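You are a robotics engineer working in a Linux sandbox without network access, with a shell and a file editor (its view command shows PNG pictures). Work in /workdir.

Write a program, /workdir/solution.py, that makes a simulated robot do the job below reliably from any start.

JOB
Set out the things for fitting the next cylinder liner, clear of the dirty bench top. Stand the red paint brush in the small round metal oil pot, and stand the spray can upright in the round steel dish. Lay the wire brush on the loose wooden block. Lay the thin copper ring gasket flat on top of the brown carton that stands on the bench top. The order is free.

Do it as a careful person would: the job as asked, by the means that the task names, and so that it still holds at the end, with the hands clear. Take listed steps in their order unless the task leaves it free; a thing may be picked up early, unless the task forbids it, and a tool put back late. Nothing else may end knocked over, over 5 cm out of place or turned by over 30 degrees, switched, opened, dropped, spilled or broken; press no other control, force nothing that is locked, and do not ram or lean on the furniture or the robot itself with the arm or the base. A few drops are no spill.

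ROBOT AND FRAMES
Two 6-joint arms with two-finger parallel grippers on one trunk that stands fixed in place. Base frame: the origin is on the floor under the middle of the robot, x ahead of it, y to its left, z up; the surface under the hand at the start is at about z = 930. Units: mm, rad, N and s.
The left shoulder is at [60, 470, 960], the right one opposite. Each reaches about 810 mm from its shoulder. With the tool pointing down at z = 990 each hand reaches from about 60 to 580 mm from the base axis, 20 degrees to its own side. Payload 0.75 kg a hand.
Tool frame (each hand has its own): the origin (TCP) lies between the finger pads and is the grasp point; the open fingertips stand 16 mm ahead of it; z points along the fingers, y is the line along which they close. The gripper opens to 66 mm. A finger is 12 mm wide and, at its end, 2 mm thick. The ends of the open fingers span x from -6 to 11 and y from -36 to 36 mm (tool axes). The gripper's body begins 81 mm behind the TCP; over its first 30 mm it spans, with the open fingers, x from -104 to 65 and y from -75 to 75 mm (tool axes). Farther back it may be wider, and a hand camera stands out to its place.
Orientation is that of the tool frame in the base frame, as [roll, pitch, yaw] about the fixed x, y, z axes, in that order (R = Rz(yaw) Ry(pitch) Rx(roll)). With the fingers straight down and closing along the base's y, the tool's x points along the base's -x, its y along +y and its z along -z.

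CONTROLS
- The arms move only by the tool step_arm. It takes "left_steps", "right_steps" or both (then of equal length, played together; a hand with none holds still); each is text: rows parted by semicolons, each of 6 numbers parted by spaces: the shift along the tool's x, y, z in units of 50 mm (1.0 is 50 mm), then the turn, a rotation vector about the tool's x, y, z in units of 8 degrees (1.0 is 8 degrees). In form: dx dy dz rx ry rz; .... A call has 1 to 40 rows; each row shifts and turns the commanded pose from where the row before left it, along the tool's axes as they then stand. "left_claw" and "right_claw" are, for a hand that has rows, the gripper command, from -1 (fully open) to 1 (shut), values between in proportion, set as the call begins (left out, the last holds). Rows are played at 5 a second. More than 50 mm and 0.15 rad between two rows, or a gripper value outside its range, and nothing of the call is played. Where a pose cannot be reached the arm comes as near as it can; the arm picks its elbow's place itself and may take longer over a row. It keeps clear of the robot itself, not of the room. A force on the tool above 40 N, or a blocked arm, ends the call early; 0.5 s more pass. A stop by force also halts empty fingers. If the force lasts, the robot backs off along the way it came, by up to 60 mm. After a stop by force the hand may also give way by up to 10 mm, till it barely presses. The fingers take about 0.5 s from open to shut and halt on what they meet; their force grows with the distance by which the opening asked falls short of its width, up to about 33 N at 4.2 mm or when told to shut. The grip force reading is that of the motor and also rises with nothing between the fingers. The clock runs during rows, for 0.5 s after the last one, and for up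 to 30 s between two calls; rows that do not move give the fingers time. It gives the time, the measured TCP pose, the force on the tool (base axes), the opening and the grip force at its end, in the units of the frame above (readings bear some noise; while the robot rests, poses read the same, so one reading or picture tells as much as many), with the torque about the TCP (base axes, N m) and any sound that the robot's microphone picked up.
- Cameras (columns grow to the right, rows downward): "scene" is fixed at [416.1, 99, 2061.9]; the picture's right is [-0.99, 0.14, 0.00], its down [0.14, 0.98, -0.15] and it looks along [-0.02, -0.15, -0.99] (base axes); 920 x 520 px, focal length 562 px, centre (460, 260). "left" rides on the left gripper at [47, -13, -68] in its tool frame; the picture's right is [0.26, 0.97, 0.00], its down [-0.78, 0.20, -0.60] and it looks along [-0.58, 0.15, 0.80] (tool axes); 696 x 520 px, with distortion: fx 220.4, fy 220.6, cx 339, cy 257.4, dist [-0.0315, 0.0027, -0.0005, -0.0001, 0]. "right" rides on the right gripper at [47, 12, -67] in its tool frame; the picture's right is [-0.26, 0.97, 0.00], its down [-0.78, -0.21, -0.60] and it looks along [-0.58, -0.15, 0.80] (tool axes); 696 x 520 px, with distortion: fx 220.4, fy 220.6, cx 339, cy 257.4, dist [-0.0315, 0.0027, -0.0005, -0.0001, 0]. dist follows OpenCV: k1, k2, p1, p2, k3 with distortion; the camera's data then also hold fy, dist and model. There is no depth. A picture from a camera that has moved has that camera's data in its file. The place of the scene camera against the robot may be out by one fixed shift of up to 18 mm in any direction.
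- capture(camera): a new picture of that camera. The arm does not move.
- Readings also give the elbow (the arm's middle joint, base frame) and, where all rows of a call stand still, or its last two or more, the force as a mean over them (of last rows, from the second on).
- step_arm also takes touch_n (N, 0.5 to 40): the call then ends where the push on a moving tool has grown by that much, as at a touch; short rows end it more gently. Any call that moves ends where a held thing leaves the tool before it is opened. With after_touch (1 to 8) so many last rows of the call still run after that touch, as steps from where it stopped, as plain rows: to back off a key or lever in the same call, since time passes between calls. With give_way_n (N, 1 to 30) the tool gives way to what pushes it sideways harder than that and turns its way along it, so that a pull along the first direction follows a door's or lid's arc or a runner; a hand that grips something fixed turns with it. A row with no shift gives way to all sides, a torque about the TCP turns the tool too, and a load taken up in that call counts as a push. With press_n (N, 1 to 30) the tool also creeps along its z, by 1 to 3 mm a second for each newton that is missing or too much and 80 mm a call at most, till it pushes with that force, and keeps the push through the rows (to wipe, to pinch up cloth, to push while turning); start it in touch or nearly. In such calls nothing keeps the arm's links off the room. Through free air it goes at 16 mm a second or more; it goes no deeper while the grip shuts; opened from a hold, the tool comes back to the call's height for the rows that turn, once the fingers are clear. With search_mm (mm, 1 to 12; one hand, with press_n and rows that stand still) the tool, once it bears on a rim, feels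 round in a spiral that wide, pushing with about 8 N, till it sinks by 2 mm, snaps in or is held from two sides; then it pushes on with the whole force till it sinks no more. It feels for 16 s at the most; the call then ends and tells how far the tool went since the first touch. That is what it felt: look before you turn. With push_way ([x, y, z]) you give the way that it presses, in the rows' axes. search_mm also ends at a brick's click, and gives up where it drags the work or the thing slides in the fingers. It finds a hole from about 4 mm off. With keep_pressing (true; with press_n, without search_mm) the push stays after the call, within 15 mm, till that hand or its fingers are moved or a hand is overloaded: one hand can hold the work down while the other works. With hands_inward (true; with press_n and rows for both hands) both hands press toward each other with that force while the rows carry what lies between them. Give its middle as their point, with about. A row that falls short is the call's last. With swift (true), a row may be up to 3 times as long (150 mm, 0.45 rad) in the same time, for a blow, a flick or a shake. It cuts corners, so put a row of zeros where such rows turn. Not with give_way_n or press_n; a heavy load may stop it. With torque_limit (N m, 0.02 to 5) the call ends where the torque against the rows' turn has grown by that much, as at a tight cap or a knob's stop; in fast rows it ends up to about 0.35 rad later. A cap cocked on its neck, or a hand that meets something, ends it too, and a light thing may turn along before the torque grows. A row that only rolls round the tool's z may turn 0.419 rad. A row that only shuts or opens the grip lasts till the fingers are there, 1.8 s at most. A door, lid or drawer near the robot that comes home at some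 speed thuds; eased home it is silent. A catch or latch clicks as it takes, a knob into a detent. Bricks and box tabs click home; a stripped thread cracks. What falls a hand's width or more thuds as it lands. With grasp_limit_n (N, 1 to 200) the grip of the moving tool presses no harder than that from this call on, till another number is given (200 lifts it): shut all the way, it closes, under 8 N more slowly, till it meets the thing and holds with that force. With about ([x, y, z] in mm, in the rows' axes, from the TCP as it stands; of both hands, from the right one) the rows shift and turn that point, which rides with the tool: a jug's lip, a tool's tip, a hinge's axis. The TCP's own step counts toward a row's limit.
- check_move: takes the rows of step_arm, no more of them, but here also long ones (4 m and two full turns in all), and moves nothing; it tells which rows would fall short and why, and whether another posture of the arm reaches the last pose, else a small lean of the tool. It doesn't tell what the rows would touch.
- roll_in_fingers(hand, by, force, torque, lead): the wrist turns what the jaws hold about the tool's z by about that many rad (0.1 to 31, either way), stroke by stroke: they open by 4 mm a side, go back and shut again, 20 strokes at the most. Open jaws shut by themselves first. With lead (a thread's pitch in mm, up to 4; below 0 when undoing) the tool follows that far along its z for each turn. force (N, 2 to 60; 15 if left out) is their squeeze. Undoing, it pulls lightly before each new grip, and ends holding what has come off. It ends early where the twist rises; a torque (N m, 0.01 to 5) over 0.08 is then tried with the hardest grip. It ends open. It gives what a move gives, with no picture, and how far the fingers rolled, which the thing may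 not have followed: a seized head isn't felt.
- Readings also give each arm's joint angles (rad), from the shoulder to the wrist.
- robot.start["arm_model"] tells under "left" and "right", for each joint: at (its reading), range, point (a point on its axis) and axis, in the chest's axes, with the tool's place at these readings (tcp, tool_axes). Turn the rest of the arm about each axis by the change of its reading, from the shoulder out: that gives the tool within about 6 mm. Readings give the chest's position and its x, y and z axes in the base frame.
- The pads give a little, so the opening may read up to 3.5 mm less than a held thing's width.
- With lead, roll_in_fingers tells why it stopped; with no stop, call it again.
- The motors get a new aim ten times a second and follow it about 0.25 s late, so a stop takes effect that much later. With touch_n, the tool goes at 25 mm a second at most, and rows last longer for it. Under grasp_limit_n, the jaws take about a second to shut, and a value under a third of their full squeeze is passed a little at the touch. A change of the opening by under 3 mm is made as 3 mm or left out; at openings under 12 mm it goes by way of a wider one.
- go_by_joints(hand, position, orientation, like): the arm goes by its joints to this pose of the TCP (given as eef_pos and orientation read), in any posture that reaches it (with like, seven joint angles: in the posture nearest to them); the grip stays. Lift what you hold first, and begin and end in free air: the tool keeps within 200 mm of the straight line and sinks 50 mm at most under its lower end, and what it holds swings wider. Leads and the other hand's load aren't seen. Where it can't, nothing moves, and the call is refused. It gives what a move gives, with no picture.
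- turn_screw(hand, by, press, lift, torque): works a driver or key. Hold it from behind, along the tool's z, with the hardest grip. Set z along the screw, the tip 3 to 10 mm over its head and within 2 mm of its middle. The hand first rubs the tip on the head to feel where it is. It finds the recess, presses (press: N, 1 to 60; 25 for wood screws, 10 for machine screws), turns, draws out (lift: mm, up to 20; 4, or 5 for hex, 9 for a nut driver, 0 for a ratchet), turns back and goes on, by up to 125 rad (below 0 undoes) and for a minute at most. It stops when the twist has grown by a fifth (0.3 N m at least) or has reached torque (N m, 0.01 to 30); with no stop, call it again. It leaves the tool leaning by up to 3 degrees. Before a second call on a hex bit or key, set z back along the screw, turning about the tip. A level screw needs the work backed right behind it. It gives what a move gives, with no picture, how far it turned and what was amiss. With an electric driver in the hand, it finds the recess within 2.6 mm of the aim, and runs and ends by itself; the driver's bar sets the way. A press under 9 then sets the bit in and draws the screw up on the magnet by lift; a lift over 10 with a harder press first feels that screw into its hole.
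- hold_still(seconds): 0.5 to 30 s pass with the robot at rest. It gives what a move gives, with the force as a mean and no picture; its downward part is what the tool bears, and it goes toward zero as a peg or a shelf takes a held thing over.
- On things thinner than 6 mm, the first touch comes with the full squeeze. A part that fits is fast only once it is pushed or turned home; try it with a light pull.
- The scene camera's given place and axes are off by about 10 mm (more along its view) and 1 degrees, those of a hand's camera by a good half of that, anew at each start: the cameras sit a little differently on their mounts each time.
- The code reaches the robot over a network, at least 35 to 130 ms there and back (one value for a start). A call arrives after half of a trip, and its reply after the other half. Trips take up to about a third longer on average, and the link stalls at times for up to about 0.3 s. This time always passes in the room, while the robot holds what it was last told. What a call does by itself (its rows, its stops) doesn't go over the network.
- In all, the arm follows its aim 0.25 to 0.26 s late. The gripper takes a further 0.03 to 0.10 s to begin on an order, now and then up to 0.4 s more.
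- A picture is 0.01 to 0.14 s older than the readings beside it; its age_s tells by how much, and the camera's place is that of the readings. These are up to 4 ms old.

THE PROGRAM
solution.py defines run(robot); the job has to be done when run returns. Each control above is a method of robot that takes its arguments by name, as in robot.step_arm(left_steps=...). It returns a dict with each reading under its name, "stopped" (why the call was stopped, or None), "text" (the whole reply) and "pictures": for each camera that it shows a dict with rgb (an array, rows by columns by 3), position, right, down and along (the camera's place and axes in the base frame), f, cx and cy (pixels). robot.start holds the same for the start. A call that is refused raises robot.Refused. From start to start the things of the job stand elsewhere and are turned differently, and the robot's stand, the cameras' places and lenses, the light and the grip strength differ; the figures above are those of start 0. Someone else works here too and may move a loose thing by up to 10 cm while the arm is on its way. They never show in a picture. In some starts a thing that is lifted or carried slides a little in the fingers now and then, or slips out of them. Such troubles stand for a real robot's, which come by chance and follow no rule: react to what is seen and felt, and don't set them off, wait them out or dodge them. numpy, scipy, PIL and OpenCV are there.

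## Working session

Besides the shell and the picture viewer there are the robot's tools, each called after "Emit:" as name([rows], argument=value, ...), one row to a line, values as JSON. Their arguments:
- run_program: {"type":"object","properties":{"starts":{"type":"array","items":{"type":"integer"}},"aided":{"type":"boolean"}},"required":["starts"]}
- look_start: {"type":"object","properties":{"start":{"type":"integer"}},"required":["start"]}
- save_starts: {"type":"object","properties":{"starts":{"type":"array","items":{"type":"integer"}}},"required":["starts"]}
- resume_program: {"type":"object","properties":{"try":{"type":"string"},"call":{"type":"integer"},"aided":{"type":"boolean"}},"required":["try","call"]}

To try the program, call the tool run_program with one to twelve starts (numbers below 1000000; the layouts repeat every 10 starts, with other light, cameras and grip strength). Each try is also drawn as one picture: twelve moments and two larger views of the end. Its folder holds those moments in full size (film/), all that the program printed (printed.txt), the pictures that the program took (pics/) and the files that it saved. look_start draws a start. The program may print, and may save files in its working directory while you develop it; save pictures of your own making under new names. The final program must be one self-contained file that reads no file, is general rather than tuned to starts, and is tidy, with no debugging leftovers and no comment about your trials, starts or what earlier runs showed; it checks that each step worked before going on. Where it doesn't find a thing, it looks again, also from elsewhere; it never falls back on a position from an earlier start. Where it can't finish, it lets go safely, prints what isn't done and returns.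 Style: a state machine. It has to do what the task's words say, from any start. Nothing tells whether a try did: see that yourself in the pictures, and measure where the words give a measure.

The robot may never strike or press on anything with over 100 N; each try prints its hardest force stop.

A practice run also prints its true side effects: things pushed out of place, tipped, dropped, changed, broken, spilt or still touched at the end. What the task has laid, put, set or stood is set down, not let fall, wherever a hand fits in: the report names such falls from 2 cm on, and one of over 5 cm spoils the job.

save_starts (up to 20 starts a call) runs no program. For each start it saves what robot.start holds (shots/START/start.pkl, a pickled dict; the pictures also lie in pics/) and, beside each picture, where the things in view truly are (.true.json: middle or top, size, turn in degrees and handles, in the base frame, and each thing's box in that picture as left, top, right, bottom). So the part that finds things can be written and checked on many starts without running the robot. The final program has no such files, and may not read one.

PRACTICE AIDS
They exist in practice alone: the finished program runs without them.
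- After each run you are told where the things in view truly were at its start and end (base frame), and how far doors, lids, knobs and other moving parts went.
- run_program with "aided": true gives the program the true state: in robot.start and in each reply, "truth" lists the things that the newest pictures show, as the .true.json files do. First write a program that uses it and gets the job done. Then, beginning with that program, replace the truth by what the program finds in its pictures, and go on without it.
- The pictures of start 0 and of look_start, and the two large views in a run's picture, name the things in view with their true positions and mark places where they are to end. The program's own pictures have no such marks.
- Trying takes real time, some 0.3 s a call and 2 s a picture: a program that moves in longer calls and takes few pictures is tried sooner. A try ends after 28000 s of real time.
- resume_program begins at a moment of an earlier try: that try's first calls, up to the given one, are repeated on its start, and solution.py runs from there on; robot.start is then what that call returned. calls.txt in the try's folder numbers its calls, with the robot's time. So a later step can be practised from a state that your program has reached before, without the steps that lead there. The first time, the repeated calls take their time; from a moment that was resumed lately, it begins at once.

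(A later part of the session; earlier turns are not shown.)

View /workdir/dev/h.png

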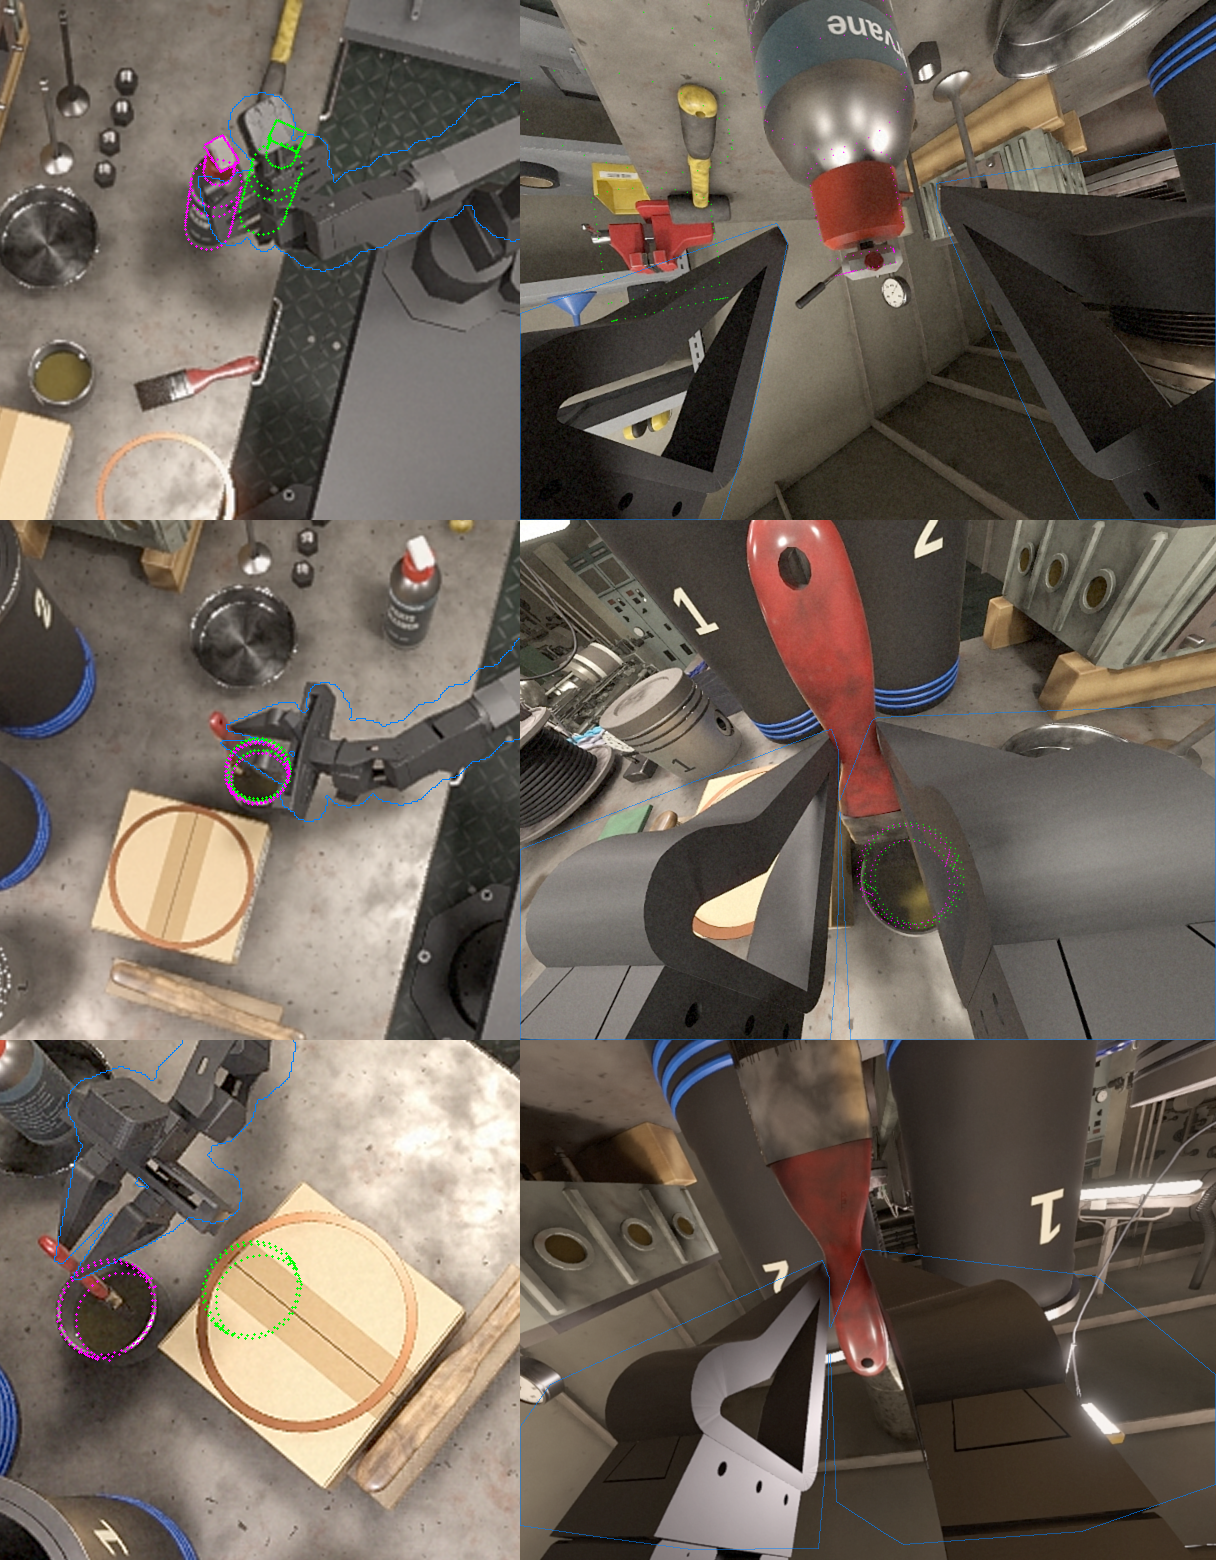

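```bash
cd /workdir && ls && ls src dev && wc -l src/*.py && cat src/10_geometry.py src/20_arm.py
```

```text
dev
old
pics
runs
shots
solution.py
src
start0
dev:
SNAP
an1.py
an2.py
c1.py
c2.py
cal18.pkl
cal28.pkl
cal8.pkl
cam0.py
e1.py
e2.py
e3.py
e4.py
ed.py
explib.py
fr.py
fr2.py
fr3.py
fr4.py
h.png
h1.png
harness.py
ih1.py
ih2.py
jl.py
k1.py
k2.py
kin0.py
lay.py
list.py
m0.png
m1.png
m2.png
mk.sh
mont.py
off.py
p1.py
pics.py
plan0.py
r1.py
r2.py
reg0.py
reg1.py
resume.json
rows_010_start1.pkl
rows_010_start2.pkl
rows_010_start5.pkl
rows_010_start7.pkl
s1.py
s2.py
s3.py
s4.py
s5.py
s6.py
s7.py
shape.py
sm.sh
trace.py
true_010_start1.pkl
true_010_start2.pkl
true_010_start5.pkl
true_010_start7.pkl
truthsight.py
v1.py
v2.py
v3.py
x1.py
x2.py
xcommon.py
z.png

src:
10_geometry.py
20_arm.py
30_calibration.py
40_world.py
45_looks.py
50_sight.py
60_errands.py
80_machine.py
  192 src/10_geometry.py
  211 src/20_arm.py
  157 src/30_calibration.py
  155 src/40_world.py
  204 src/45_looks.py
  220 src/50_sight.py
  309 src/60_errands.py
  244 src/80_machine.py
 1692 total
import collections
import contextlib
import copy
import enum
import functools
import itertools
from dataclasses import dataclass
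from typing import NamedTuple

import cv2
import numpy as np
from scipy.optimize import least_squares
from scipy.spatial.transform import Rotation

BENCH = 930.0
UP = np.array([0.0, 0.0, 1.0])
AMPLE = 30.0


# --------------------------------------------------------------------------
# Geometry: poses are 4 x 4 matrices, lengths mm, angles rad
# --------------------------------------------------------------------------

def shift(x=0.0, y=0.0, z=0.0):
    pose = np.eye(4)
    pose[:3, 3] = x, y, z
    return pose


def turn(axis, angle):
    """A turn about the x, y or z axis (0, 1, 2), or one for each of an array of angles."""
    a, b = (axis + 1) % 3, (axis + 2) % 3
    pose = np.zeros(np.shape(angle) + (4, 4))
    pose[..., axis, axis] = pose[..., 3, 3] = 1
    pose[..., a, a] = pose[..., b, b] = np.cos(angle)
    pose[..., b, a] = np.sin(angle)
    pose[..., a, b] = -pose[..., b, a]
    return pose


turn_x, turn_y, turn_z = (functools.partial(turn, axis) for axis in range(3))


def from_vector(vector):
    """The pose of a shift and a rotation vector (six numbers), or one for each row of such."""
    pose = np.zeros(np.shape(vector)[:-1] + (4, 4))
    pose[..., :3, :3] = Rotation.from_rotvec(vector[..., 3:]).as_matrix()
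    pose[..., :3, 3], pose[..., 3, 3] = vector[..., :3], 1
    return pose


def to_vector(pose):
    return np.r_[pose[:3, 3], Rotation.from_matrix(pose[:3, :3]).as_rotvec()]


def inverse(pose):
    result = np.eye(4)
    result[:3, :3] = pose[:3, :3].T
    result[:3, 3] = -pose[:3, :3].T @ pose[:3, 3]
    return result


def apply(poses, points):
    """Rows of points as moved by a pose, or by each of an array of poses."""
    return np.asarray(points, float) @ np.swapaxes(poses[..., :3, :3], -1, -2) + poses[..., None, :3, 3]


def between(start, end, parts):
    """The poses that lie these parts of the way along the straight line."""
    return start @ from_vector(np.outer(parts, to_vector(inverse(start) @ end)))


def apart(first, second, lever=250.0):
    """How far two poses differ, a turn counting by the arc of a lever."""
    step = to_vector(inverse(first) @ second)
    return max(np.linalg.norm(step[:3]), lever * np.linalg.norm(step[3:]))


def unit(vectors):
    return vectors / (np.linalg.norm(vectors, axis=-1, keepdims=True) + 1e-9)


def bearing(vector):
    return np.arctan2(vector[1], vector[0])


def tool_pose(position, heading, tilt=0.0, roll=0.0):
    """Fingers down, leant by tilt toward the heading, then rolled about themselves."""
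    return shift(*position) @ turn_z(heading) @ turn_y(np.pi - tilt) @ turn_z(roll)


def on_plane(points, height):
    points = np.asarray(points, float)
    return np.concatenate([points, np.full(points.shape[:-1] + (1,), height)], -1)


def wrap(angle, period=2 * np.pi):
    return (angle + period / 2) % period - period / 2


class View:
    """A picture and the camera that took it."""

    def __init__(self, picture):
        self.rgb = np.asarray(picture["rgb"], np.uint8)
        left, _, right = np.linalg.svd(np.c_[picture["right"], picture["down"], picture["along"]])
        self.pose = shift(*picture["position"])
        self.pose[:3, :3] = left @ right
        self.focal = np.array([picture["f"], picture.get("fy", picture["f"])], float)
        self.centre = np.array([picture["cx"], picture["cy"]], float)
        self.distortion = np.array(picture.get("dist", np.zeros(5)), float)

    @property
    def position(self):
        return self.pose[:3, 3]

    def at(self, pose):
        view = copy.copy(self)
        view.pose = pose
        return view

    def project(self, points):
        """Pixels of points; those behind the camera or far aside land outside the picture."""
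        local = (np.asarray(points, float) - self.position) @ self.pose[:3, :3]
        depth = np.maximum(local[..., 2], 1e-3)
        x, y = local[..., 0] / depth, local[..., 1] / depth
        k1, k2, p1, p2, k3 = self.distortion
        square = np.minimum(x * x + y * y, 8.0)
        radial = 1 + square * (k1 + square * (k2 + square * k3))
        u = x * radial + 2 * p1 * np.clip(x * y, -8, 8) + p2 * (square + 2 * np.minimum(x * x, 8))
        v = y * radial + 2 * p2 * np.clip(x * y, -8, 8) + p1 * (square + 2 * np.minimum(y * y, 8))
        return np.clip(np.stack([u, v], -1), -20, 20) * self.focal + self.centre

    def holds(self, pixels, margin=2):
        rows, columns = self.rgb.shape[:2]
        return ((pixels[..., 0] >= margin) & (pixels[..., 0] <= columns - 1 - margin)
                & (pixels[..., 1] >= margin) & (pixels[..., 1] <= rows - 1 - margin))

    def rays(self, pixels):
        flat = (np.asarray(pixels, float) - self.centre) / self.focal
        if self.distortion.any():
            flat = cv2.undistortPointsIter(flat.reshape(-1, 1, 2), np.eye(3), self.distortion,
                                           None, None, (3, 30, 1e-8)).reshape(flat.shape)
        return on_plane(flat, 1.0) @ self.pose[:3, :3].T

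    def hit(self, pixels, height):
        """Where the rays of these pixels meet a level plane."""
        rays = self.rays(pixels)
        return self.position + rays * ((height - self.position[2]) / rays[..., 2:])


class Grid:
    """A level raster over a part of the bench; rows run along y, columns along x."""

    def __init__(self, low, high, cell):
        self.low, self.cell = np.array(low, float), cell
        self.points = np.stack(np.meshgrid(np.arange(low[0], high[0], cell),
                                           np.arange(low[1], high[1], cell)), -1)

    def place(self, column, row):
        return self.low + self.cell * np.stack([column, row], -1)

    def pixels(self, view, height):
        return view.project(on_plane(self.points, height)).astype(np.float32)


def sample(image, pixels, interpolation=cv2.INTER_LINEAR):
    """The image's values at a two-dimensional array of pixels."""
    pixels = pixels.astype(np.float32)
    return cv2.remap(image, pixels[..., 0], pixels[..., 1], interpolation,
                     borderMode=cv2.BORDER_REPLICATE)


def nearest(image, pixels, *channels):
    """The image's values at the nearest pixels."""
    columns, rows = (np.clip(pixels[..., axis] + 0.5, 0, image.shape[1 - axis] - 1).astype(int) for axis in (0, 1))
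    return image[(rows, columns) + channels]


def ramp(values, low, high):
    return np.clip((values - low) / (high - low), 0, 1)


def eased(steps):
    """Parts of a way, up to 1, that start and end slowly."""
    speeds = np.r_[0.3, 0.7, np.ones(max(int(np.ceil(steps)) - 2, 0)), 0.7, 0.3]
    return np.cumsum(speeds) / speeds.sum()


def vertex(before, peak, after):
    """Where a parabola through three values peaks, from the middle one."""
    return float(np.clip((before - after) / (2 * (before - 2 * peak + after) - 1e-9), -1, 1))


# --------------------------------------------------------------------------
# The arms
# --------------------------------------------------------------------------

class Setback(Exception):
    """A step did not work out; the state machine decides what comes next."""


def finger_points(opening):
    """Points on the outlines of both fingers, in the tool frame."""
    sections = [(16, -1, 9, 2), (4, -4, 13, 6), (-10, -7, 17, 11), (-25, -11, 22, 17),
                (-40, -16, 27, 24), (-55, -18, 32, 30), (-70, -18, 26, 34)]
    return np.array([(x, side * (opening / 2 + y), z) for side in (1, -1) for z, low, high, thick in sections
                     for x in (low, (low + high) / 2, high) for y in (0, thick)], float)


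class Arm:
    """One arm's kinematics and moves. Joints and poses are the true ones, not the read ones."""

    JOINTS = [0, 1, 3, 4, 5, 6]
    MARGIN = np.array([0.15, 0.10, 0.42, 0.15, 0.07, 0.15])
    # In degrees: a fixed part, one for each metre of the hand's lever, and one for each N m of a load.
    SAG = np.array([[0, 0.43, -0.4, 0, 0, 0], [0, 3.65, 0, 3.6, 3.75, 0], [0, 0.33, 0.36, 2.6, 1.3, 0]])
    FRICTION = np.array([[0.16, -0.11, 0.36, 0.06, 0.17, 0.18], [0, 2.58, 0, 2.2, 0, 0]])
    OPEN = 66.0
    LEAN_BACK = np.array([0, -0.15, 0, 0, 0, 0])
    HAND_BALLS = np.array([(x, y, -98, 22) for x in (-20, 8) for y in (-55, -27, 0, 27, 55)]
                          + [(55, -13, -80, 16), (55, 13, -80, 16), (-88, 0, -113, 34), (-55, 0, -122, 24),
                             (-8, 0, -120, 36), (5, 0, -155, 42), (0, 0, -200, 45)], float)
    FOREARM_BALLS = np.array([(0, 0, z, 58 if z < 100 else 44) for z in range(-30, 300, 40)], float)
    UPPER_ARM_BALLS = np.array([(0, 0, z, 55) for z in range(100, 300, 45)], float)

    def __init__(self, robot, side):
        self.robot, self.side = robot, side
        model = robot.start["arm_model"][side]
        points = np.array(model["point"])
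        self.outward = np.sign(points[1, 1])
        mirror = np.sign(model["axis"][0][2])
        self.signs = np.array([mirror, 1, 1, mirror, 1, mirror])
        self.shoulder = points[1] + np.round(robot.start["chest position"])
        upper = points[3] - points[1]
        self.upper = np.linalg.norm(upper)
        self.fore = np.linalg.norm(points[5] - points[3])
        self.hand = np.linalg.norm(model["tcp"] - points[5])
        ahead = turn_z(mirror * model["at"][0])[:3, 0]
        self.crank = np.arctan2(upper @ ahead, upper[2]) - model["at"][1]
        limits = np.array(model["range"])[self.JOINTS]
        self.lowest, self.highest = limits[:, 0] + self.MARGIN, limits[:, 1] - self.MARGIN
        self.lowest[4] = 0.2
        self.offsets, self.mount = np.zeros(6), np.zeros(6)
        self.reading, self.burden = robot.start, 0.0
        self.lens = inverse(self.read_pose()) @ View(robot.start["pictures"][side]).pose
        self.start_afresh()

    def start_afresh(self):
        """Count the next rows from the measured pose."""
        self.aim, self.synchronised = self.read_pose(), False
        self.goal = self.origin = self.joints
        self.trend, self.trims = np.zeros(6), np.zeros((2, 6))

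    def links(self, joints):
        """The frames of the upper arm, the forearm and the tool, for a set of joints or a path."""
        swing, lean, bend, twist, pitch, roll = np.asarray(joints).T
        upper = shift(*self.shoulder) @ turn_z(swing) @ turn_y(lean + self.crank)
        fore = upper @ shift(z=self.upper) @ turn_y(bend - self.crank)
        wrist = fore @ shift(z=self.fore) @ turn_z(twist) @ turn_y(pitch)
        return upper, fore, wrist @ turn_z(roll) @ shift(z=self.hand)

    def forward(self, joints):
        return self.links(joints)[2]

    def solve(self, poses):
        """The joints of a pose or of several, with the elbow up and the wrist bent forward."""
        x, y, z = (poses[..., :3, 3] - self.hand * poses[..., :3, 2] - self.shoulder).T
        cosine = (x * x + y * y + z * z - self.upper ** 2 - self.fore ** 2) / (2 * self.upper * self.fore)
        swing, bend = np.arctan2(y, x), np.arccos(np.clip(cosine, -1, 1))
        lean = (np.arctan2(np.hypot(x, y), z)
                - np.arctan2(self.fore * np.sin(bend), self.upper + self.fore * np.cos(bend)))
        rest = turn_y(-lean - bend) @ turn_z(-swing) @ poses
        return np.stack([swing, lean - self.crank, bend + self.crank,
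                         np.arctan2(rest[..., 1, 2], rest[..., 0, 2]),
                         np.arccos(np.clip(rest[..., 2, 2], -1, 1)),
                         np.arctan2(rest[..., 2, 1], -rest[..., 2, 0])], -1)

    def slack(self, path):
        """How near the joints come to their limits or to the wrist's dead point."""
        read = path - self.offsets
        return min((read - self.lowest).min(), (self.highest - read).min())

    def balls(self, path):
        """The centres along a path, and the radii, of balls that enclose the arm behind its fingers."""
        parts = self.UPPER_ARM_BALLS, self.FOREARM_BALLS, self.HAND_BALLS
        centres = [apply(frames, part[:, :3]) for frames, part in zip(self.links(path), parts)]
        return np.concatenate(centres, -2), np.concatenate(parts)[:, 3]

    def line(self, start, *poses):
        """The path of joints on which the tool goes straight from pose to pose."""
        path = [start[None]]
        for origin, pose in zip((self.forward(start),) + poses, poses):
            parts = np.linspace(0, 1, int(apart(origin, pose) / 8) + 2)[1:]
            path.append(self.solve(between(origin, pose, parts)))
        return np.concatenate(path)

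    @staticmethod
    def swing(*stops):
        """The path on which all joints turn evenly from stop to stop."""
        legs = [np.linspace(a, b, int(np.abs(b - a).max() / 0.03) + 2)[1:] for a, b in zip(stops, stops[1:])]
        return np.concatenate([stops[0][None]] + legs)

    def drawn_in(self, swing):
        """The joints that hold the hand high and near the shoulder."""
        pose = shift(*self.shoulder) @ turn_z(swing) @ tool_pose((240, 0, 275), 0, 0.25)
        return self.solve(pose)

    def read(self, name):
        return self.reading[f"{self.side}_{name}"]

    def read_pose(self):
        pose = shift(*self.read("eef_pos"))
        pose[:3, :3] = Rotation.from_euler("xyz", self.read("orientation")).as_matrix()
        return pose

    def read_joints(self):
        coarse = np.array(self.read("joint angles"))[self.JOINTS] * self.signs
        fine = self.solve(self.read_pose())
        return fine if np.abs(fine - coarse).max() < 0.01 else coarse

    @property
    def joints(self):
        return self.read_joints() + self.offsets

    @property
    def pose(self):
        return self.forward(self.joints)

    @property
    def opening(self):
        return self.read("grip_width")

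    def camera_pose(self, read_joints, offsets, mount):
        return self.forward(read_joints + offsets) @ from_vector(mount) @ self.lens

    def lead(self, joints):
        """How far the motors must be sent beyond these joints against friction and weight."""
        heights = self.forward(joints + 0.001 * np.eye(7, 6))[:, 2] @ [0, 0, -100, 1]
        levers = heights[:6] - heights[6]
        sag = self.SAG[0] + (self.SAG[1] + self.burden * self.SAG[2]) * levers
        friction = self.FRICTION[0] + self.FRICTION[1] * np.abs(levers)
        learnt = (self.trims[0] * (1 - self.trend) + self.trims[1] * (1 + self.trend)) / 2
        return np.radians(sag + friction * self.trend) + learnt

    def play(self, stops, opening=None, **options):
        """Play one row for each set of joints; a call that ends early is a setback."""
        if opening is not None:
            options[f"{self.side}_claw"] = float(1 - 2 * np.clip(opening / self.OPEN, 0, 1))
        aims = [self.aim]
        for joints in stops:
            self.trend = np.clip(self.trend + np.clip((joints - self.goal) / 0.001, -0.8, 0.8), -1, 1)
            self.goal = joints
            end = self.forward(joints + self.lead(joints) - self.offsets)
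            aims.extend(between(aims[-1], end, np.linspace(0, 1, int(apart(aims[-1], end, 320) / 45) + 2)[1:]))
        steps = [to_vector(inverse(a) @ b) for a, b in zip(aims, aims[1:])]
        rows = [" ".join(f"{v:.5f}" for v in np.r_[step[:3] / 50, np.degrees(step[3:]) / 8]) for step in steps]
        for first in range(0, len(rows), 40):
            options[f"{self.side}_steps"] = "; ".join(rows[first:first + 40])
            self.reading = self.robot.step_arm(**options)
            short = any(key.startswith(f"{self.side} hand out of reach") for key in self.reading)
            if short or self.reading.get("stopped"):
                self.start_afresh()
                raise Setback(self.reading.get("stopped") or f"the {self.side} arm fell short")
        self.aim = aims[-1]

    def synchronise(self):
        """In free air, make the robot's commanded pose the one from which the rows are counted."""
        angles = Rotation.from_matrix(self.aim[:3, :3]).as_euler("xyz")
        self.reading = self.robot.go_by_joints(hand=self.side, position=self.aim[:3, 3].tolist(),
                                               orientation=angles.tolist(), like=self.read("joint angles"))
        self.synchronised = True

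    def follow(self, path, pace, **options):
        """Go along a path at about pace mm a row, starting and ending slowly."""
        tools = self.forward(path)
        strides = np.max([np.linalg.norm(np.diff(tools[:, :3, 3], axis=0), axis=1),
                          180 * np.linalg.norm(np.diff(tools[:, :3, :3], axis=0), axis=(1, 2)),
                          200 * np.abs(np.diff(path, axis=0)).max(1)], 0)
        way = np.r_[0, np.cumsum(strides + 1e-6)]
        parts = np.r_[eased(way[-1] / pace), 1.0]
        stops = np.stack([np.interp(parts * way[-1], way, joint) for joint in path.T], -1)
        self.goal = self.origin = self.joints
        self.play(stops + np.outer(1 - parts, self.origin - path[0]), **options)

    def rest(self, rows=1, **options):
        self.play([self.goal] * rows, **options)

    def learn(self):
        """After a move through free air, note what each joint lacks in the way that it was turning."""
        error, moved = self.goal - self.joints, self.joints - self.origin
        telling = (error * self.trend > 0) | (moved * self.trend > 0.002)
        ways = np.array([self.trend < -0.9, self.trend > 0.9])
        self.trims = np.clip(self.trims + 0.8 * error * telling * ways, -0.02, 0.02)

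    def settle(self, tolerance=1.5, tries=4):
        """Creep on to the goal where friction has left the joints off it."""
        self.learn()
        for _ in range(tries):
            if apart(self.pose, self.forward(self.goal), 85) < tolerance:
                break
            self.follow(np.array([self.goal, self.goal]), 3.0)
            self.learn()
```

```bash
cd /workdir && cat src/40_world.py src/45_looks.py
```

```text
# --------------------------------------------------------------------------
# The things and the room they leave
# --------------------------------------------------------------------------

class Solid(NamedTuple):
    """An upright box with rounded corners in a thing's frame; a cylinder is all corner."""

    middle: float
    half_length: float
    half_width: float
    corner: float
    bottom: float
    top: float

    def distance(self, points):
        x = np.abs(points[..., 0] - self.middle) - self.half_length + self.corner
        y = np.abs(points[..., 1]) - self.half_width + self.corner
        side = np.hypot(np.maximum(x, 0), np.maximum(y, 0)) + np.minimum(np.maximum(x, y), 0) - self.corner
        end = np.maximum(self.bottom - points[..., 2], points[..., 2] - self.top)
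        return np.hypot(np.maximum(side, 0), np.maximum(end, 0)) + np.minimum(np.maximum(side, end), 0)

    def hull(self):
        """Points round the solid's bottom and top."""
        if self.corner:
            flat = circle(self.corner, max(8, int(self.corner / 3)))
        else:
            flat = [(x, y) for x in np.linspace(-self.half_length, self.half_length, int(self.half_length / 8))
                    for y in (-self.half_width, self.half_width)]
        return np.array([(self.middle + x, y, z) for x, y in flat for z in (self.bottom, self.top)])


def circle(radius, count):
    angles = np.linspace(0, 2 * np.pi, count, endpoint=False)
    return radius * np.stack([np.cos(angles), np.sin(angles)], -1)


def cylinder(radius, bottom, top):
    return Solid(0, radius, radius, radius, bottom, top)


class Thing:
    """Its frame lies in the middle of its underside, with x along it, from a handle to a head."""

    def __init__(self, name, *solids):
        self.name, self.solids = name, solids
        self.hull = np.concatenate([solid.hull() for solid in solids])
        self.height = self.hull[:, 2].max()

    def moved(self, first, second):
        """How far the outline at one pose reaches out of the thing at another."""
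        local = apply(inverse(first) @ second, self.hull)
        return np.min([solid.distance(local) for solid in self.solids], 0).max()

    def lowest(self, poses):
        return apply(poses, self.hull)[..., 2].min(-1)


PAINT_BRUSH = Thing("paint brush", Solid(-44, 44, 12, 0, 0, 13), Solid(44, 44, 20.5, 0, 0, 13))
POT = Thing("oil pot", cylinder(44, 0, 60))
CAN = Thing("spray can", cylinder(32.5, 0, 155), cylinder(19, 155, 200), cylinder(24, 200, 214))
DISH = Thing("steel dish", cylinder(75, 0, 42))
WIRE_BRUSH = Thing("wire brush", Solid(-70, 63, 11.5, 0, 26, 40), Solid(63, 70, 15, 0, 0, 40))
BLOCK = Thing("wooden block", Solid(0, 117.5, 25, 0, 0, 40))
RING = Thing("copper ring", cylinder(96, 0, 2))
CARTON = Thing("carton", Solid(0, 95, 95, 0, 0, 70))
THINGS = [CARTON, BLOCK, POT, DISH, CAN, WIRE_BRUSH, RING, PAINT_BRUSH]
FLOORS = {POT: 4.0, DISH: 14.0, BLOCK: 40.0, CARTON: 70.0}
SUPPORTS = {CAN: {DISH}, WIRE_BRUSH: {BLOCK}, RING: {CARTON}, PAINT_BRUSH: {CARTON}}
BRUSH_FOOT = shift(-88, 0, -6.5)


def in_pot(world, side, offset, lean):
    """A frame on the pot's floor, offset to one side; its x points down, and what stands on it leans to that side."""
    floor = shift(*world.poses[POT][:3, 3] + FLOORS[POT] * UP)
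    return floor @ turn_z(side) @ shift(offset) @ turn_y(np.pi / 2 + lean)


class World:
    """Where the things and the bench's front edge were last seen."""

    def __init__(self):
        self.poses = {}
        self.edge, self.clutter = -np.inf, None

    def support(self, thing, places):
        """The height on which a thing would rest with its middle over these places."""
        heights = np.full(len(places), BENCH)
        for other in self.poses.keys() & SUPPORTS.get(thing, ()):
            local = apply(inverse(self.poses[other]), on_plane(places, BENCH + 1))
            heights[other.solids[0].distance(local) < 0] = BENCH + FLOORS[other]
        return heights

    def distance(self, points, skip=()):
        """How far the points are from the bench and the things, less those to skip."""
        ahead, above = self.edge - points[..., 0], points[..., 2] - BENCH
        gaps = np.hypot(np.maximum(ahead, 0), np.maximum(above, 0)) + np.minimum(np.maximum(ahead, above), 0)
        if BENCH in skip:
            gaps = np.full_like(gaps, np.inf)
        for thing, pose in self.poses.items():
            if thing not in skip:
                local = (points - pose[:3, 3]) @ pose[:3, :3]
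                for solid in thing.solids:
                    gaps = np.minimum(gaps, solid.distance(local))
        return gaps

    def crowding(self, centres, radii):
        """For each ball on a path, from 0 to 1, how far it gets into sight lines that end on unknown things."""
        view, gaps = self.clutter
        scale = np.linalg.norm(centres - view.position, axis=-1) / view.focal[0]
        room = nearest(gaps, view.project(centres)) * scale - radii
        return (ramp(room, 20, -20) * ramp(centres[..., 2] - radii - BENCH, 240, 170)).max(0)

    def strain(self, arm, path, opening, near=(), load=None, margin=0.0):
        """What a path costs for its nearness to things and joint limits; infinite where it is blocked.

        The fingers and the load, a thing with its pose in the tool frame, may touch what is near."""
        path = np.atleast_2d(path)
        slack = arm.slack(path)
        if slack < 0 or np.abs(np.diff(path, axis=0)).max(initial=0) > 0.2:
            return np.inf
        carried = (load[0],) if load else ()
        centres, radii = arm.balls(path)
        points = np.r_[finger_points(opening), apply(load[1], load[0].hull)] if load else finger_points(opening)
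        points = apply(arm.forward(path), points)
        rooms = np.array([200 * slack, (self.distance(centres, carried) - radii).min() - margin,
                          self.distance(points, near + carried).min() - margin])
        if rooms.min() < 0:
            return np.inf
        crowding = 2 * self.crowding(centres, radii).sum() + 8 * self.crowding(points, 0).mean()
        return 10 * (np.clip(1 - rooms / AMPLE, 0, 1) ** 2).sum() + crowding

    def route(self, arm, start, end, opening, load=None, margin=0.0):
        """The cost and the path of a swing from joints to joints, arched as high as need be."""
        best = np.inf, None
        for first, last in sorted(itertools.product(range(5), repeat=2), key=sum):
            arch = 0.3 * (first + last)
            if arch >= best[0]:
                break
            path = arm.swing(start, start + first * arm.LEAN_BACK, end + last * arm.LEAN_BACK, end)
            cost = arch + self.strain(arm, path, opening, load=load, margin=margin)
            if cost < best[0]:
                best = cost, path
        return best

    def reach(self, arm, end, opening, margin=0.0):
        """The cost and the path of an empty hand's way to some joints; it swings far only while drawn in."""
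        start = arm.goal
        if abs(end[0] - start[0]) < 0.9 and apart(arm.forward(start), arm.forward(end), 0) < 350:
            return self.route(arm, start, end, opening, margin=margin)
        stops = [arm.drawn_in(np.clip(joints[0] * arm.outward, -1.2, 1.2) * arm.outward) for joints in (start, end)]
        (first, out), (last, back) = (self.route(arm, *pair, opening, margin=margin)
                                      for pair in ((start, stops[0]), (stops[1], end)))
        return (first + last, np.r_[out, arm.swing(*stops), back]) if first + last < np.inf else (np.inf, None)


# --------------------------------------------------------------------------
# What the things look like: points on their edges, and spots of colour
# --------------------------------------------------------------------------

RED, WOOD, OIL, STEEL, PALE, COPPER, WOOD_OR_STEEL = range(7)
ALL_ROUND, OUTSIDE = (-2.0, 2.0), (0.0, 2.0)


def edge(corners, bulge=0.0, sides=ALL_ROUND, spacing=8.0):
    """Rows of point, direction, outward, bulge and sides along a line that runs anticlockwise.

    A rounded edge shows at its bulge from the point. The sides bound the outward part of the
    directions from which it shows."""
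    corners = np.asarray(corners, float)
    way = np.r_[0, np.cumsum(np.linalg.norm(np.diff(corners, axis=0), axis=1))]
    marks = np.linspace(0, way[-1], int(way[-1] / spacing) + 2)
    points = np.stack([np.interp(marks, way, column) for column in corners.T], -1)
    along = unit(np.diff(points, axis=0))
    outward = np.cross(along, UP)
    middles = (points[1:] + points[:-1]) / 2 - bulge * outward
    return np.c_[middles, along, outward, np.tile([bulge, *sides], (len(along), 1))]


def rim(radius, height, **options):
    corners = on_plane(circle(radius, 90), height)
    return edge(np.r_[corners, corners[:1]], **options)


def flanks(radius, bottom, top, **options):
    return np.concatenate([edge([(0, 0, bottom), (0, 0, top)], side * radius, **options) for side in (1, -1)])


def contour(half_widths, height, **options):
    """The outline of a thing that is alike on both sides of its x axis."""
    right = [(x, -half, height) for x, half in half_widths]
    return edge(right + [(x, -y, z) for x, y, z in right[::-1]] + right[:1], **options)


def on_faces(lines, heights):
    """Edges that are drawn on the underside and on the top of a flat thing."""
    faces = []
    for height, outward in zip(heights, (-UP, UP)):
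        face = np.concatenate([edge(on_plane(line, height), sides=(0.1, 2.0), spacing=2.5) for line in lines])
        face[:, 6:9] = outward
        faces.append(face)
    return np.concatenate(faces)


def spots(colour, points, weight=1.0):
    """Rows of point, colour and weight; a weight below zero means that the colour is absent."""
    return np.c_[points, np.tile([colour, weight / len(points)], (len(points), 1))]


def patch(xs, ys, height):
    return [(x, y, height) for x in xs for y in ys]


@dataclass
class Look:
    """Edges and spots in a thing's frame. The first spot's colour picks it out of a whole picture."""

    edges: np.ndarray
    spots: np.ndarray
    doubt: float            # the score that a mere likeness reaches
    period: float = 0.0     # the turn about z after which it looks the same; zero if it is round
    mishaps: tuple = ()     # the rolls and pitches, in degrees, with which it may lie after a fall


LOOKS = {
    CARTON: Look(contour([(-95, 95), (95, 95)], 70, spacing=10),
                 spots(WOOD, patch((0, -80, 80), (0, -80, 80), 70)), 0.45, np.pi / 2),
    BLOCK: Look(np.r_[contour([(-117.5, 25), (117.5, 25)], 40),
                      contour([(-117.5, 25), (117.5, 25)], 0, sides=OUTSIDE, spacing=16)],
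                spots(WOOD, patch((0, -55, 55, -105, 105), (0, -16, 16), 40)), 0.5, np.pi),
    WIRE_BRUSH: Look(np.r_[contour([(-133, 3), (-130, 8), (-122, 11), (-80, 10.7), (-20, 9), (0, 14), (10, 14.7),
                                    (115, 14.5), (127, 10), (133, 3)], 33, bulge=6, spacing=6),
                           contour([(0, 11), (128, 11)], 2, sides=OUTSIDE, spacing=10)],
                     np.r_[spots(WOOD, patch((0, -115, -90, -60, -30, 30, 60, 90, 120), (0,), 34), 0.8),
                           spots(WOOD_OR_STEEL, patch((15, 40, 65, 90, 115), (0,), 16), 0.4)],
                     0.5, 2 * np.pi, tuple(itertools.product((83, -83, 180, 0), (0, 14, -14)))),
    RING: Look(np.r_[rim(96, 1), rim(86, 1)], spots(COPPER, on_plane(circle(91, 24), 2), 0.5),
               0.17, 0.0, ((0, 12), (0, 22), (0, 32), (0, 45))),
    PAINT_BRUSH: Look(np.r_[contour([(-88, 2), (-83, 8), (-77, 10.5), (-64, 11.5), (-50, 10), (-36, 8), (-23, 7.2),
                                     (-14, 9.5), (-2, 14.3), (7, 17.7), (14, 19), (44, 19), (88, 20)],
                                    6.5, bulge=5, spacing=5),
                            on_faces([[(13.5, -15), (13.5, 15)]], (0.5, 12.5))],
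                      np.r_[spots(RED, patch((-62, -72, -50, -30, -10, 5), (0,), 7) + patch((-62, 4), (-7, 7), 7)),
                            spots(RED, patch((-100, 28, 65), (0,), 7), -0.3)],
                      0.42, 2 * np.pi, ((0, 20), (0, -20), (0, 38), (0, -38))),
    POT: Look(np.r_[rim(43.3, 60, spacing=6), rim(40.8, 60, spacing=6), rim(40.3, 17, sides=(-2, 0.08), spacing=6),
                    flanks(43, 0, 60)],
              spots(OIL, on_plane(np.r_[[(0, 0)], circle(20, 6)], 17), 0.7), 0.38),
    DISH: Look(np.concatenate([rim(74.5, 42), rim(71.5, 42), rim(61, 14, sides=(-2, 0.4), spacing=5)]
                              + [edge(on_plane([spoke / 8, spoke], 14), spacing=6) for spoke in circle(24, 12)]),
               np.r_[spots(STEEL, on_plane(np.r_[circle(62, 12), circle(30, 6)], 40), 0.6),
                     spots(STEEL, on_plane(circle(105, 12), 0), -0.3)], 0.3),
    CAN: Look(np.r_[flanks(32.5, 0, 140), rim(32.5, 8, sides=OUTSIDE), rim(32.5, 112, sides=OUTSIDE),
                    rim(32.5, 138), flanks(18.5, 169, 197, spacing=3), rim(19, 169, sides=OUTSIDE, spacing=4),
                    contour([(-19.5, 13), (19.5, 13)], 209, bulge=3, spacing=3)],
              np.r_[spots(RED, on_plane(np.r_[[(0, 0)], circle(15, 8)], 180), 0.6),
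                    spots(PALE, patch((-12, 0, 12), (0,), 210), 0.5), spots(RED, on_plane(circle(50, 6), 190), -0.3)],
              0.42, np.pi, ((0, 90), (90, 0), (0, 72))),
}


class Cover:
    """For each pixel of a view, the height up to which things are hidden, and whether an edge there is news."""

    def __init__(self, view):
        self.view = view
        self.heights, self.news = np.zeros(view.rgb.shape[:2], np.float32), np.ones(view.rgb.shape[:2], np.uint8)

    def outline(self, points):
        ahead = (points - self.view.position) @ self.view.pose[:3, 2] > 5
        return [cv2.convexHull(self.view.project(points[ahead]).round().astype(np.int32))] if ahead.any() else []

    def hide(self, points, height=1e4):
        cv2.fillPoly(self.heights, self.outline(points), float(height))

    def hide_balls(self, centres, radii):
        for centre, radius in zip(centres, radii):
            self.hide(centre + on_plane(circle(radius, 12), 0) @ self.view.pose[:3, :3].T)

    def with_things(self, poses):
        cover = Cover(self.view)
        hulls = [apply(pose, solid.hull()) for thing, pose in poses.items() if thing is not RING
                 for solid in thing.solids]
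        for hull in sorted(hulls, key=lambda hull: hull[:, 2].max()):
            cover.hide(hull, hull[:, 2].max() - 3)
        cover.heights = np.maximum(cover.heights, self.heights)
        for box in poses.keys() & {BLOCK, CARTON}:
            hull = apply(poses[box], box.hull)
            cv2.polylines(cover.news, self.outline(hull) + self.outline(hull[1::2]), True, 0, 2)
        return cover

    def shows(self, points, pixels):
        return self.view.holds(pixels) & (points[..., 2] > nearest(self.heights, pixels))


class Picture:
    """A view, made ready for trying poses of things against it."""

    def __init__(self, view, tint, robot):
        self.view, self.robot, self.cover = view, robot, robot
        red, green, blue = cv2.split(np.log(cv2.GaussianBlur(view.rgb.astype(np.float32), (0, 0), 0.6) + 12) - tint)
        light, reddish, yellowish = (red + green + blue) / 3, red - green, green - blue
        warm = reddish + yellowish
        wood = ramp(warm + 0.15 * light, 0.07, 0.17) * ramp(np.abs(reddish - yellowish + 0.05), 0.3, 0.18) * ramp(light, -0.5, -0.25)
        steel = np.maximum(ramp(light, -0.2, -0.55), ramp(warm, -0.03, -0.12))
        self.colours = np.dstack([
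            ramp(reddish - np.maximum(2 * yellowish, -0.7 * yellowish), 0.03, 0.22) * ramp(light, -1.5, -1.1),
            wood,
            ramp(yellowish - reddish, 0.2, 0.4),
            steel,
            ramp(light, 0.15, 0.45) * ramp(warm, 0.12, 0.04),
            np.maximum(ramp(warm, 0.15, 0.4), 0.7 * ramp(light, 0.35, 0.55)),
            np.maximum(wood, steel)])
        channels = np.dstack([light, 1.2 * reddish, 1.2 * yellowish])
        across, down = cv2.Scharr(channels, -1, 1, 0) / 32, cv2.Scharr(channels, -1, 0, 1) / 32
        strongest = cv2.dilate((across ** 2 + down ** 2).sum(-1), np.ones((3, 3), np.uint8)) + 0.075 ** 2
        self.slants = np.dstack([(down ** 2 - across ** 2).sum(-1), -2 * (across * down).sum(-1)]) / strongest[..., None]
        self.blurred, self.light = {0: self.slants}, light

    def edges(self, scale, place):
        """The directions of edges as doubled angles, blurred by about this many mm at a place."""
        pixels = scale * self.view.focal[0] / np.linalg.norm(place - self.view.position)
        level = int(np.clip(np.round(2 * np.log2(pixels)), 0, 8))
        if level not in self.blurred:
            width = 2 ** (level / 2)
            self.blurred[level] = cv2.GaussianBlur(self.slants, (0, 0), np.sqrt(width ** 2 - 1)) * width ** 0.9
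        return self.blurred[level]

    def near(self, points, colour):
        """Which points lie close to some of a colour."""
        pixels = self.view.project(points)
        widened = cv2.dilate(np.ascontiguousarray(self.colours[..., colour]), np.ones((9, 9), np.uint8))
        return self.view.holds(pixels) & (nearest(widened, pixels) > 0.6)

    def colour_score(self, look, poses):
        points = apply(poses, look.spots[:, :3])
        pixels = self.view.project(points)
        found = nearest(self.colours, pixels, look.spots[:, 3].astype(int))
        return ((2 * found - 1) * self.cover.shows(points, pixels)) @ look.spots[:, 4]

    def edge_score(self, look, poses, scale):
        """For each pose, the share of the thing's edges that is found, and the share that is in sight."""
        probes = look.edges[::max(1, round(scale / 2.5))]
        points, along, outward, bulge, sides = np.split(probes, [3, 6, 9, 10], 1)
        eyes = np.einsum("ni,nij->nj", self.view.position - poses[:, :3, 3], poses[:, :3, :3])
        rays = unit(eyes[:, None] - points)
        aside = np.cross(along, rays)
        length = np.linalg.norm(aside, axis=-1, keepdims=True) + 1e-6
        points = points + bulge * aside / length * np.sign((aside * outward).sum(-1, keepdims=True) + 1e-9)
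        places = apply(poses, points)
        pixels = self.view.project(places)
        dx, dy = np.moveaxis(unit(self.view.project(apply(poses, points + along)) - pixels), -1, 0)
        slants = sample(self.edges(scale, poses[:, :3, 3].mean(0)), pixels)
        found = np.clip(slants[..., 0] * (dx * dx - dy * dy) + slants[..., 1] * 2 * dx * dy, -0.5, 1)
        side = (rays * outward).sum(-1)
        facing = ramp(np.minimum(side - sides[:, 0], sides[:, 1] - side), 0, 0.15)
        weights = self.cover.shows(places, pixels) * facing * length[..., 0]
        return (found * weights * nearest(self.cover.news, pixels)).mean(1), weights.mean(1)
```

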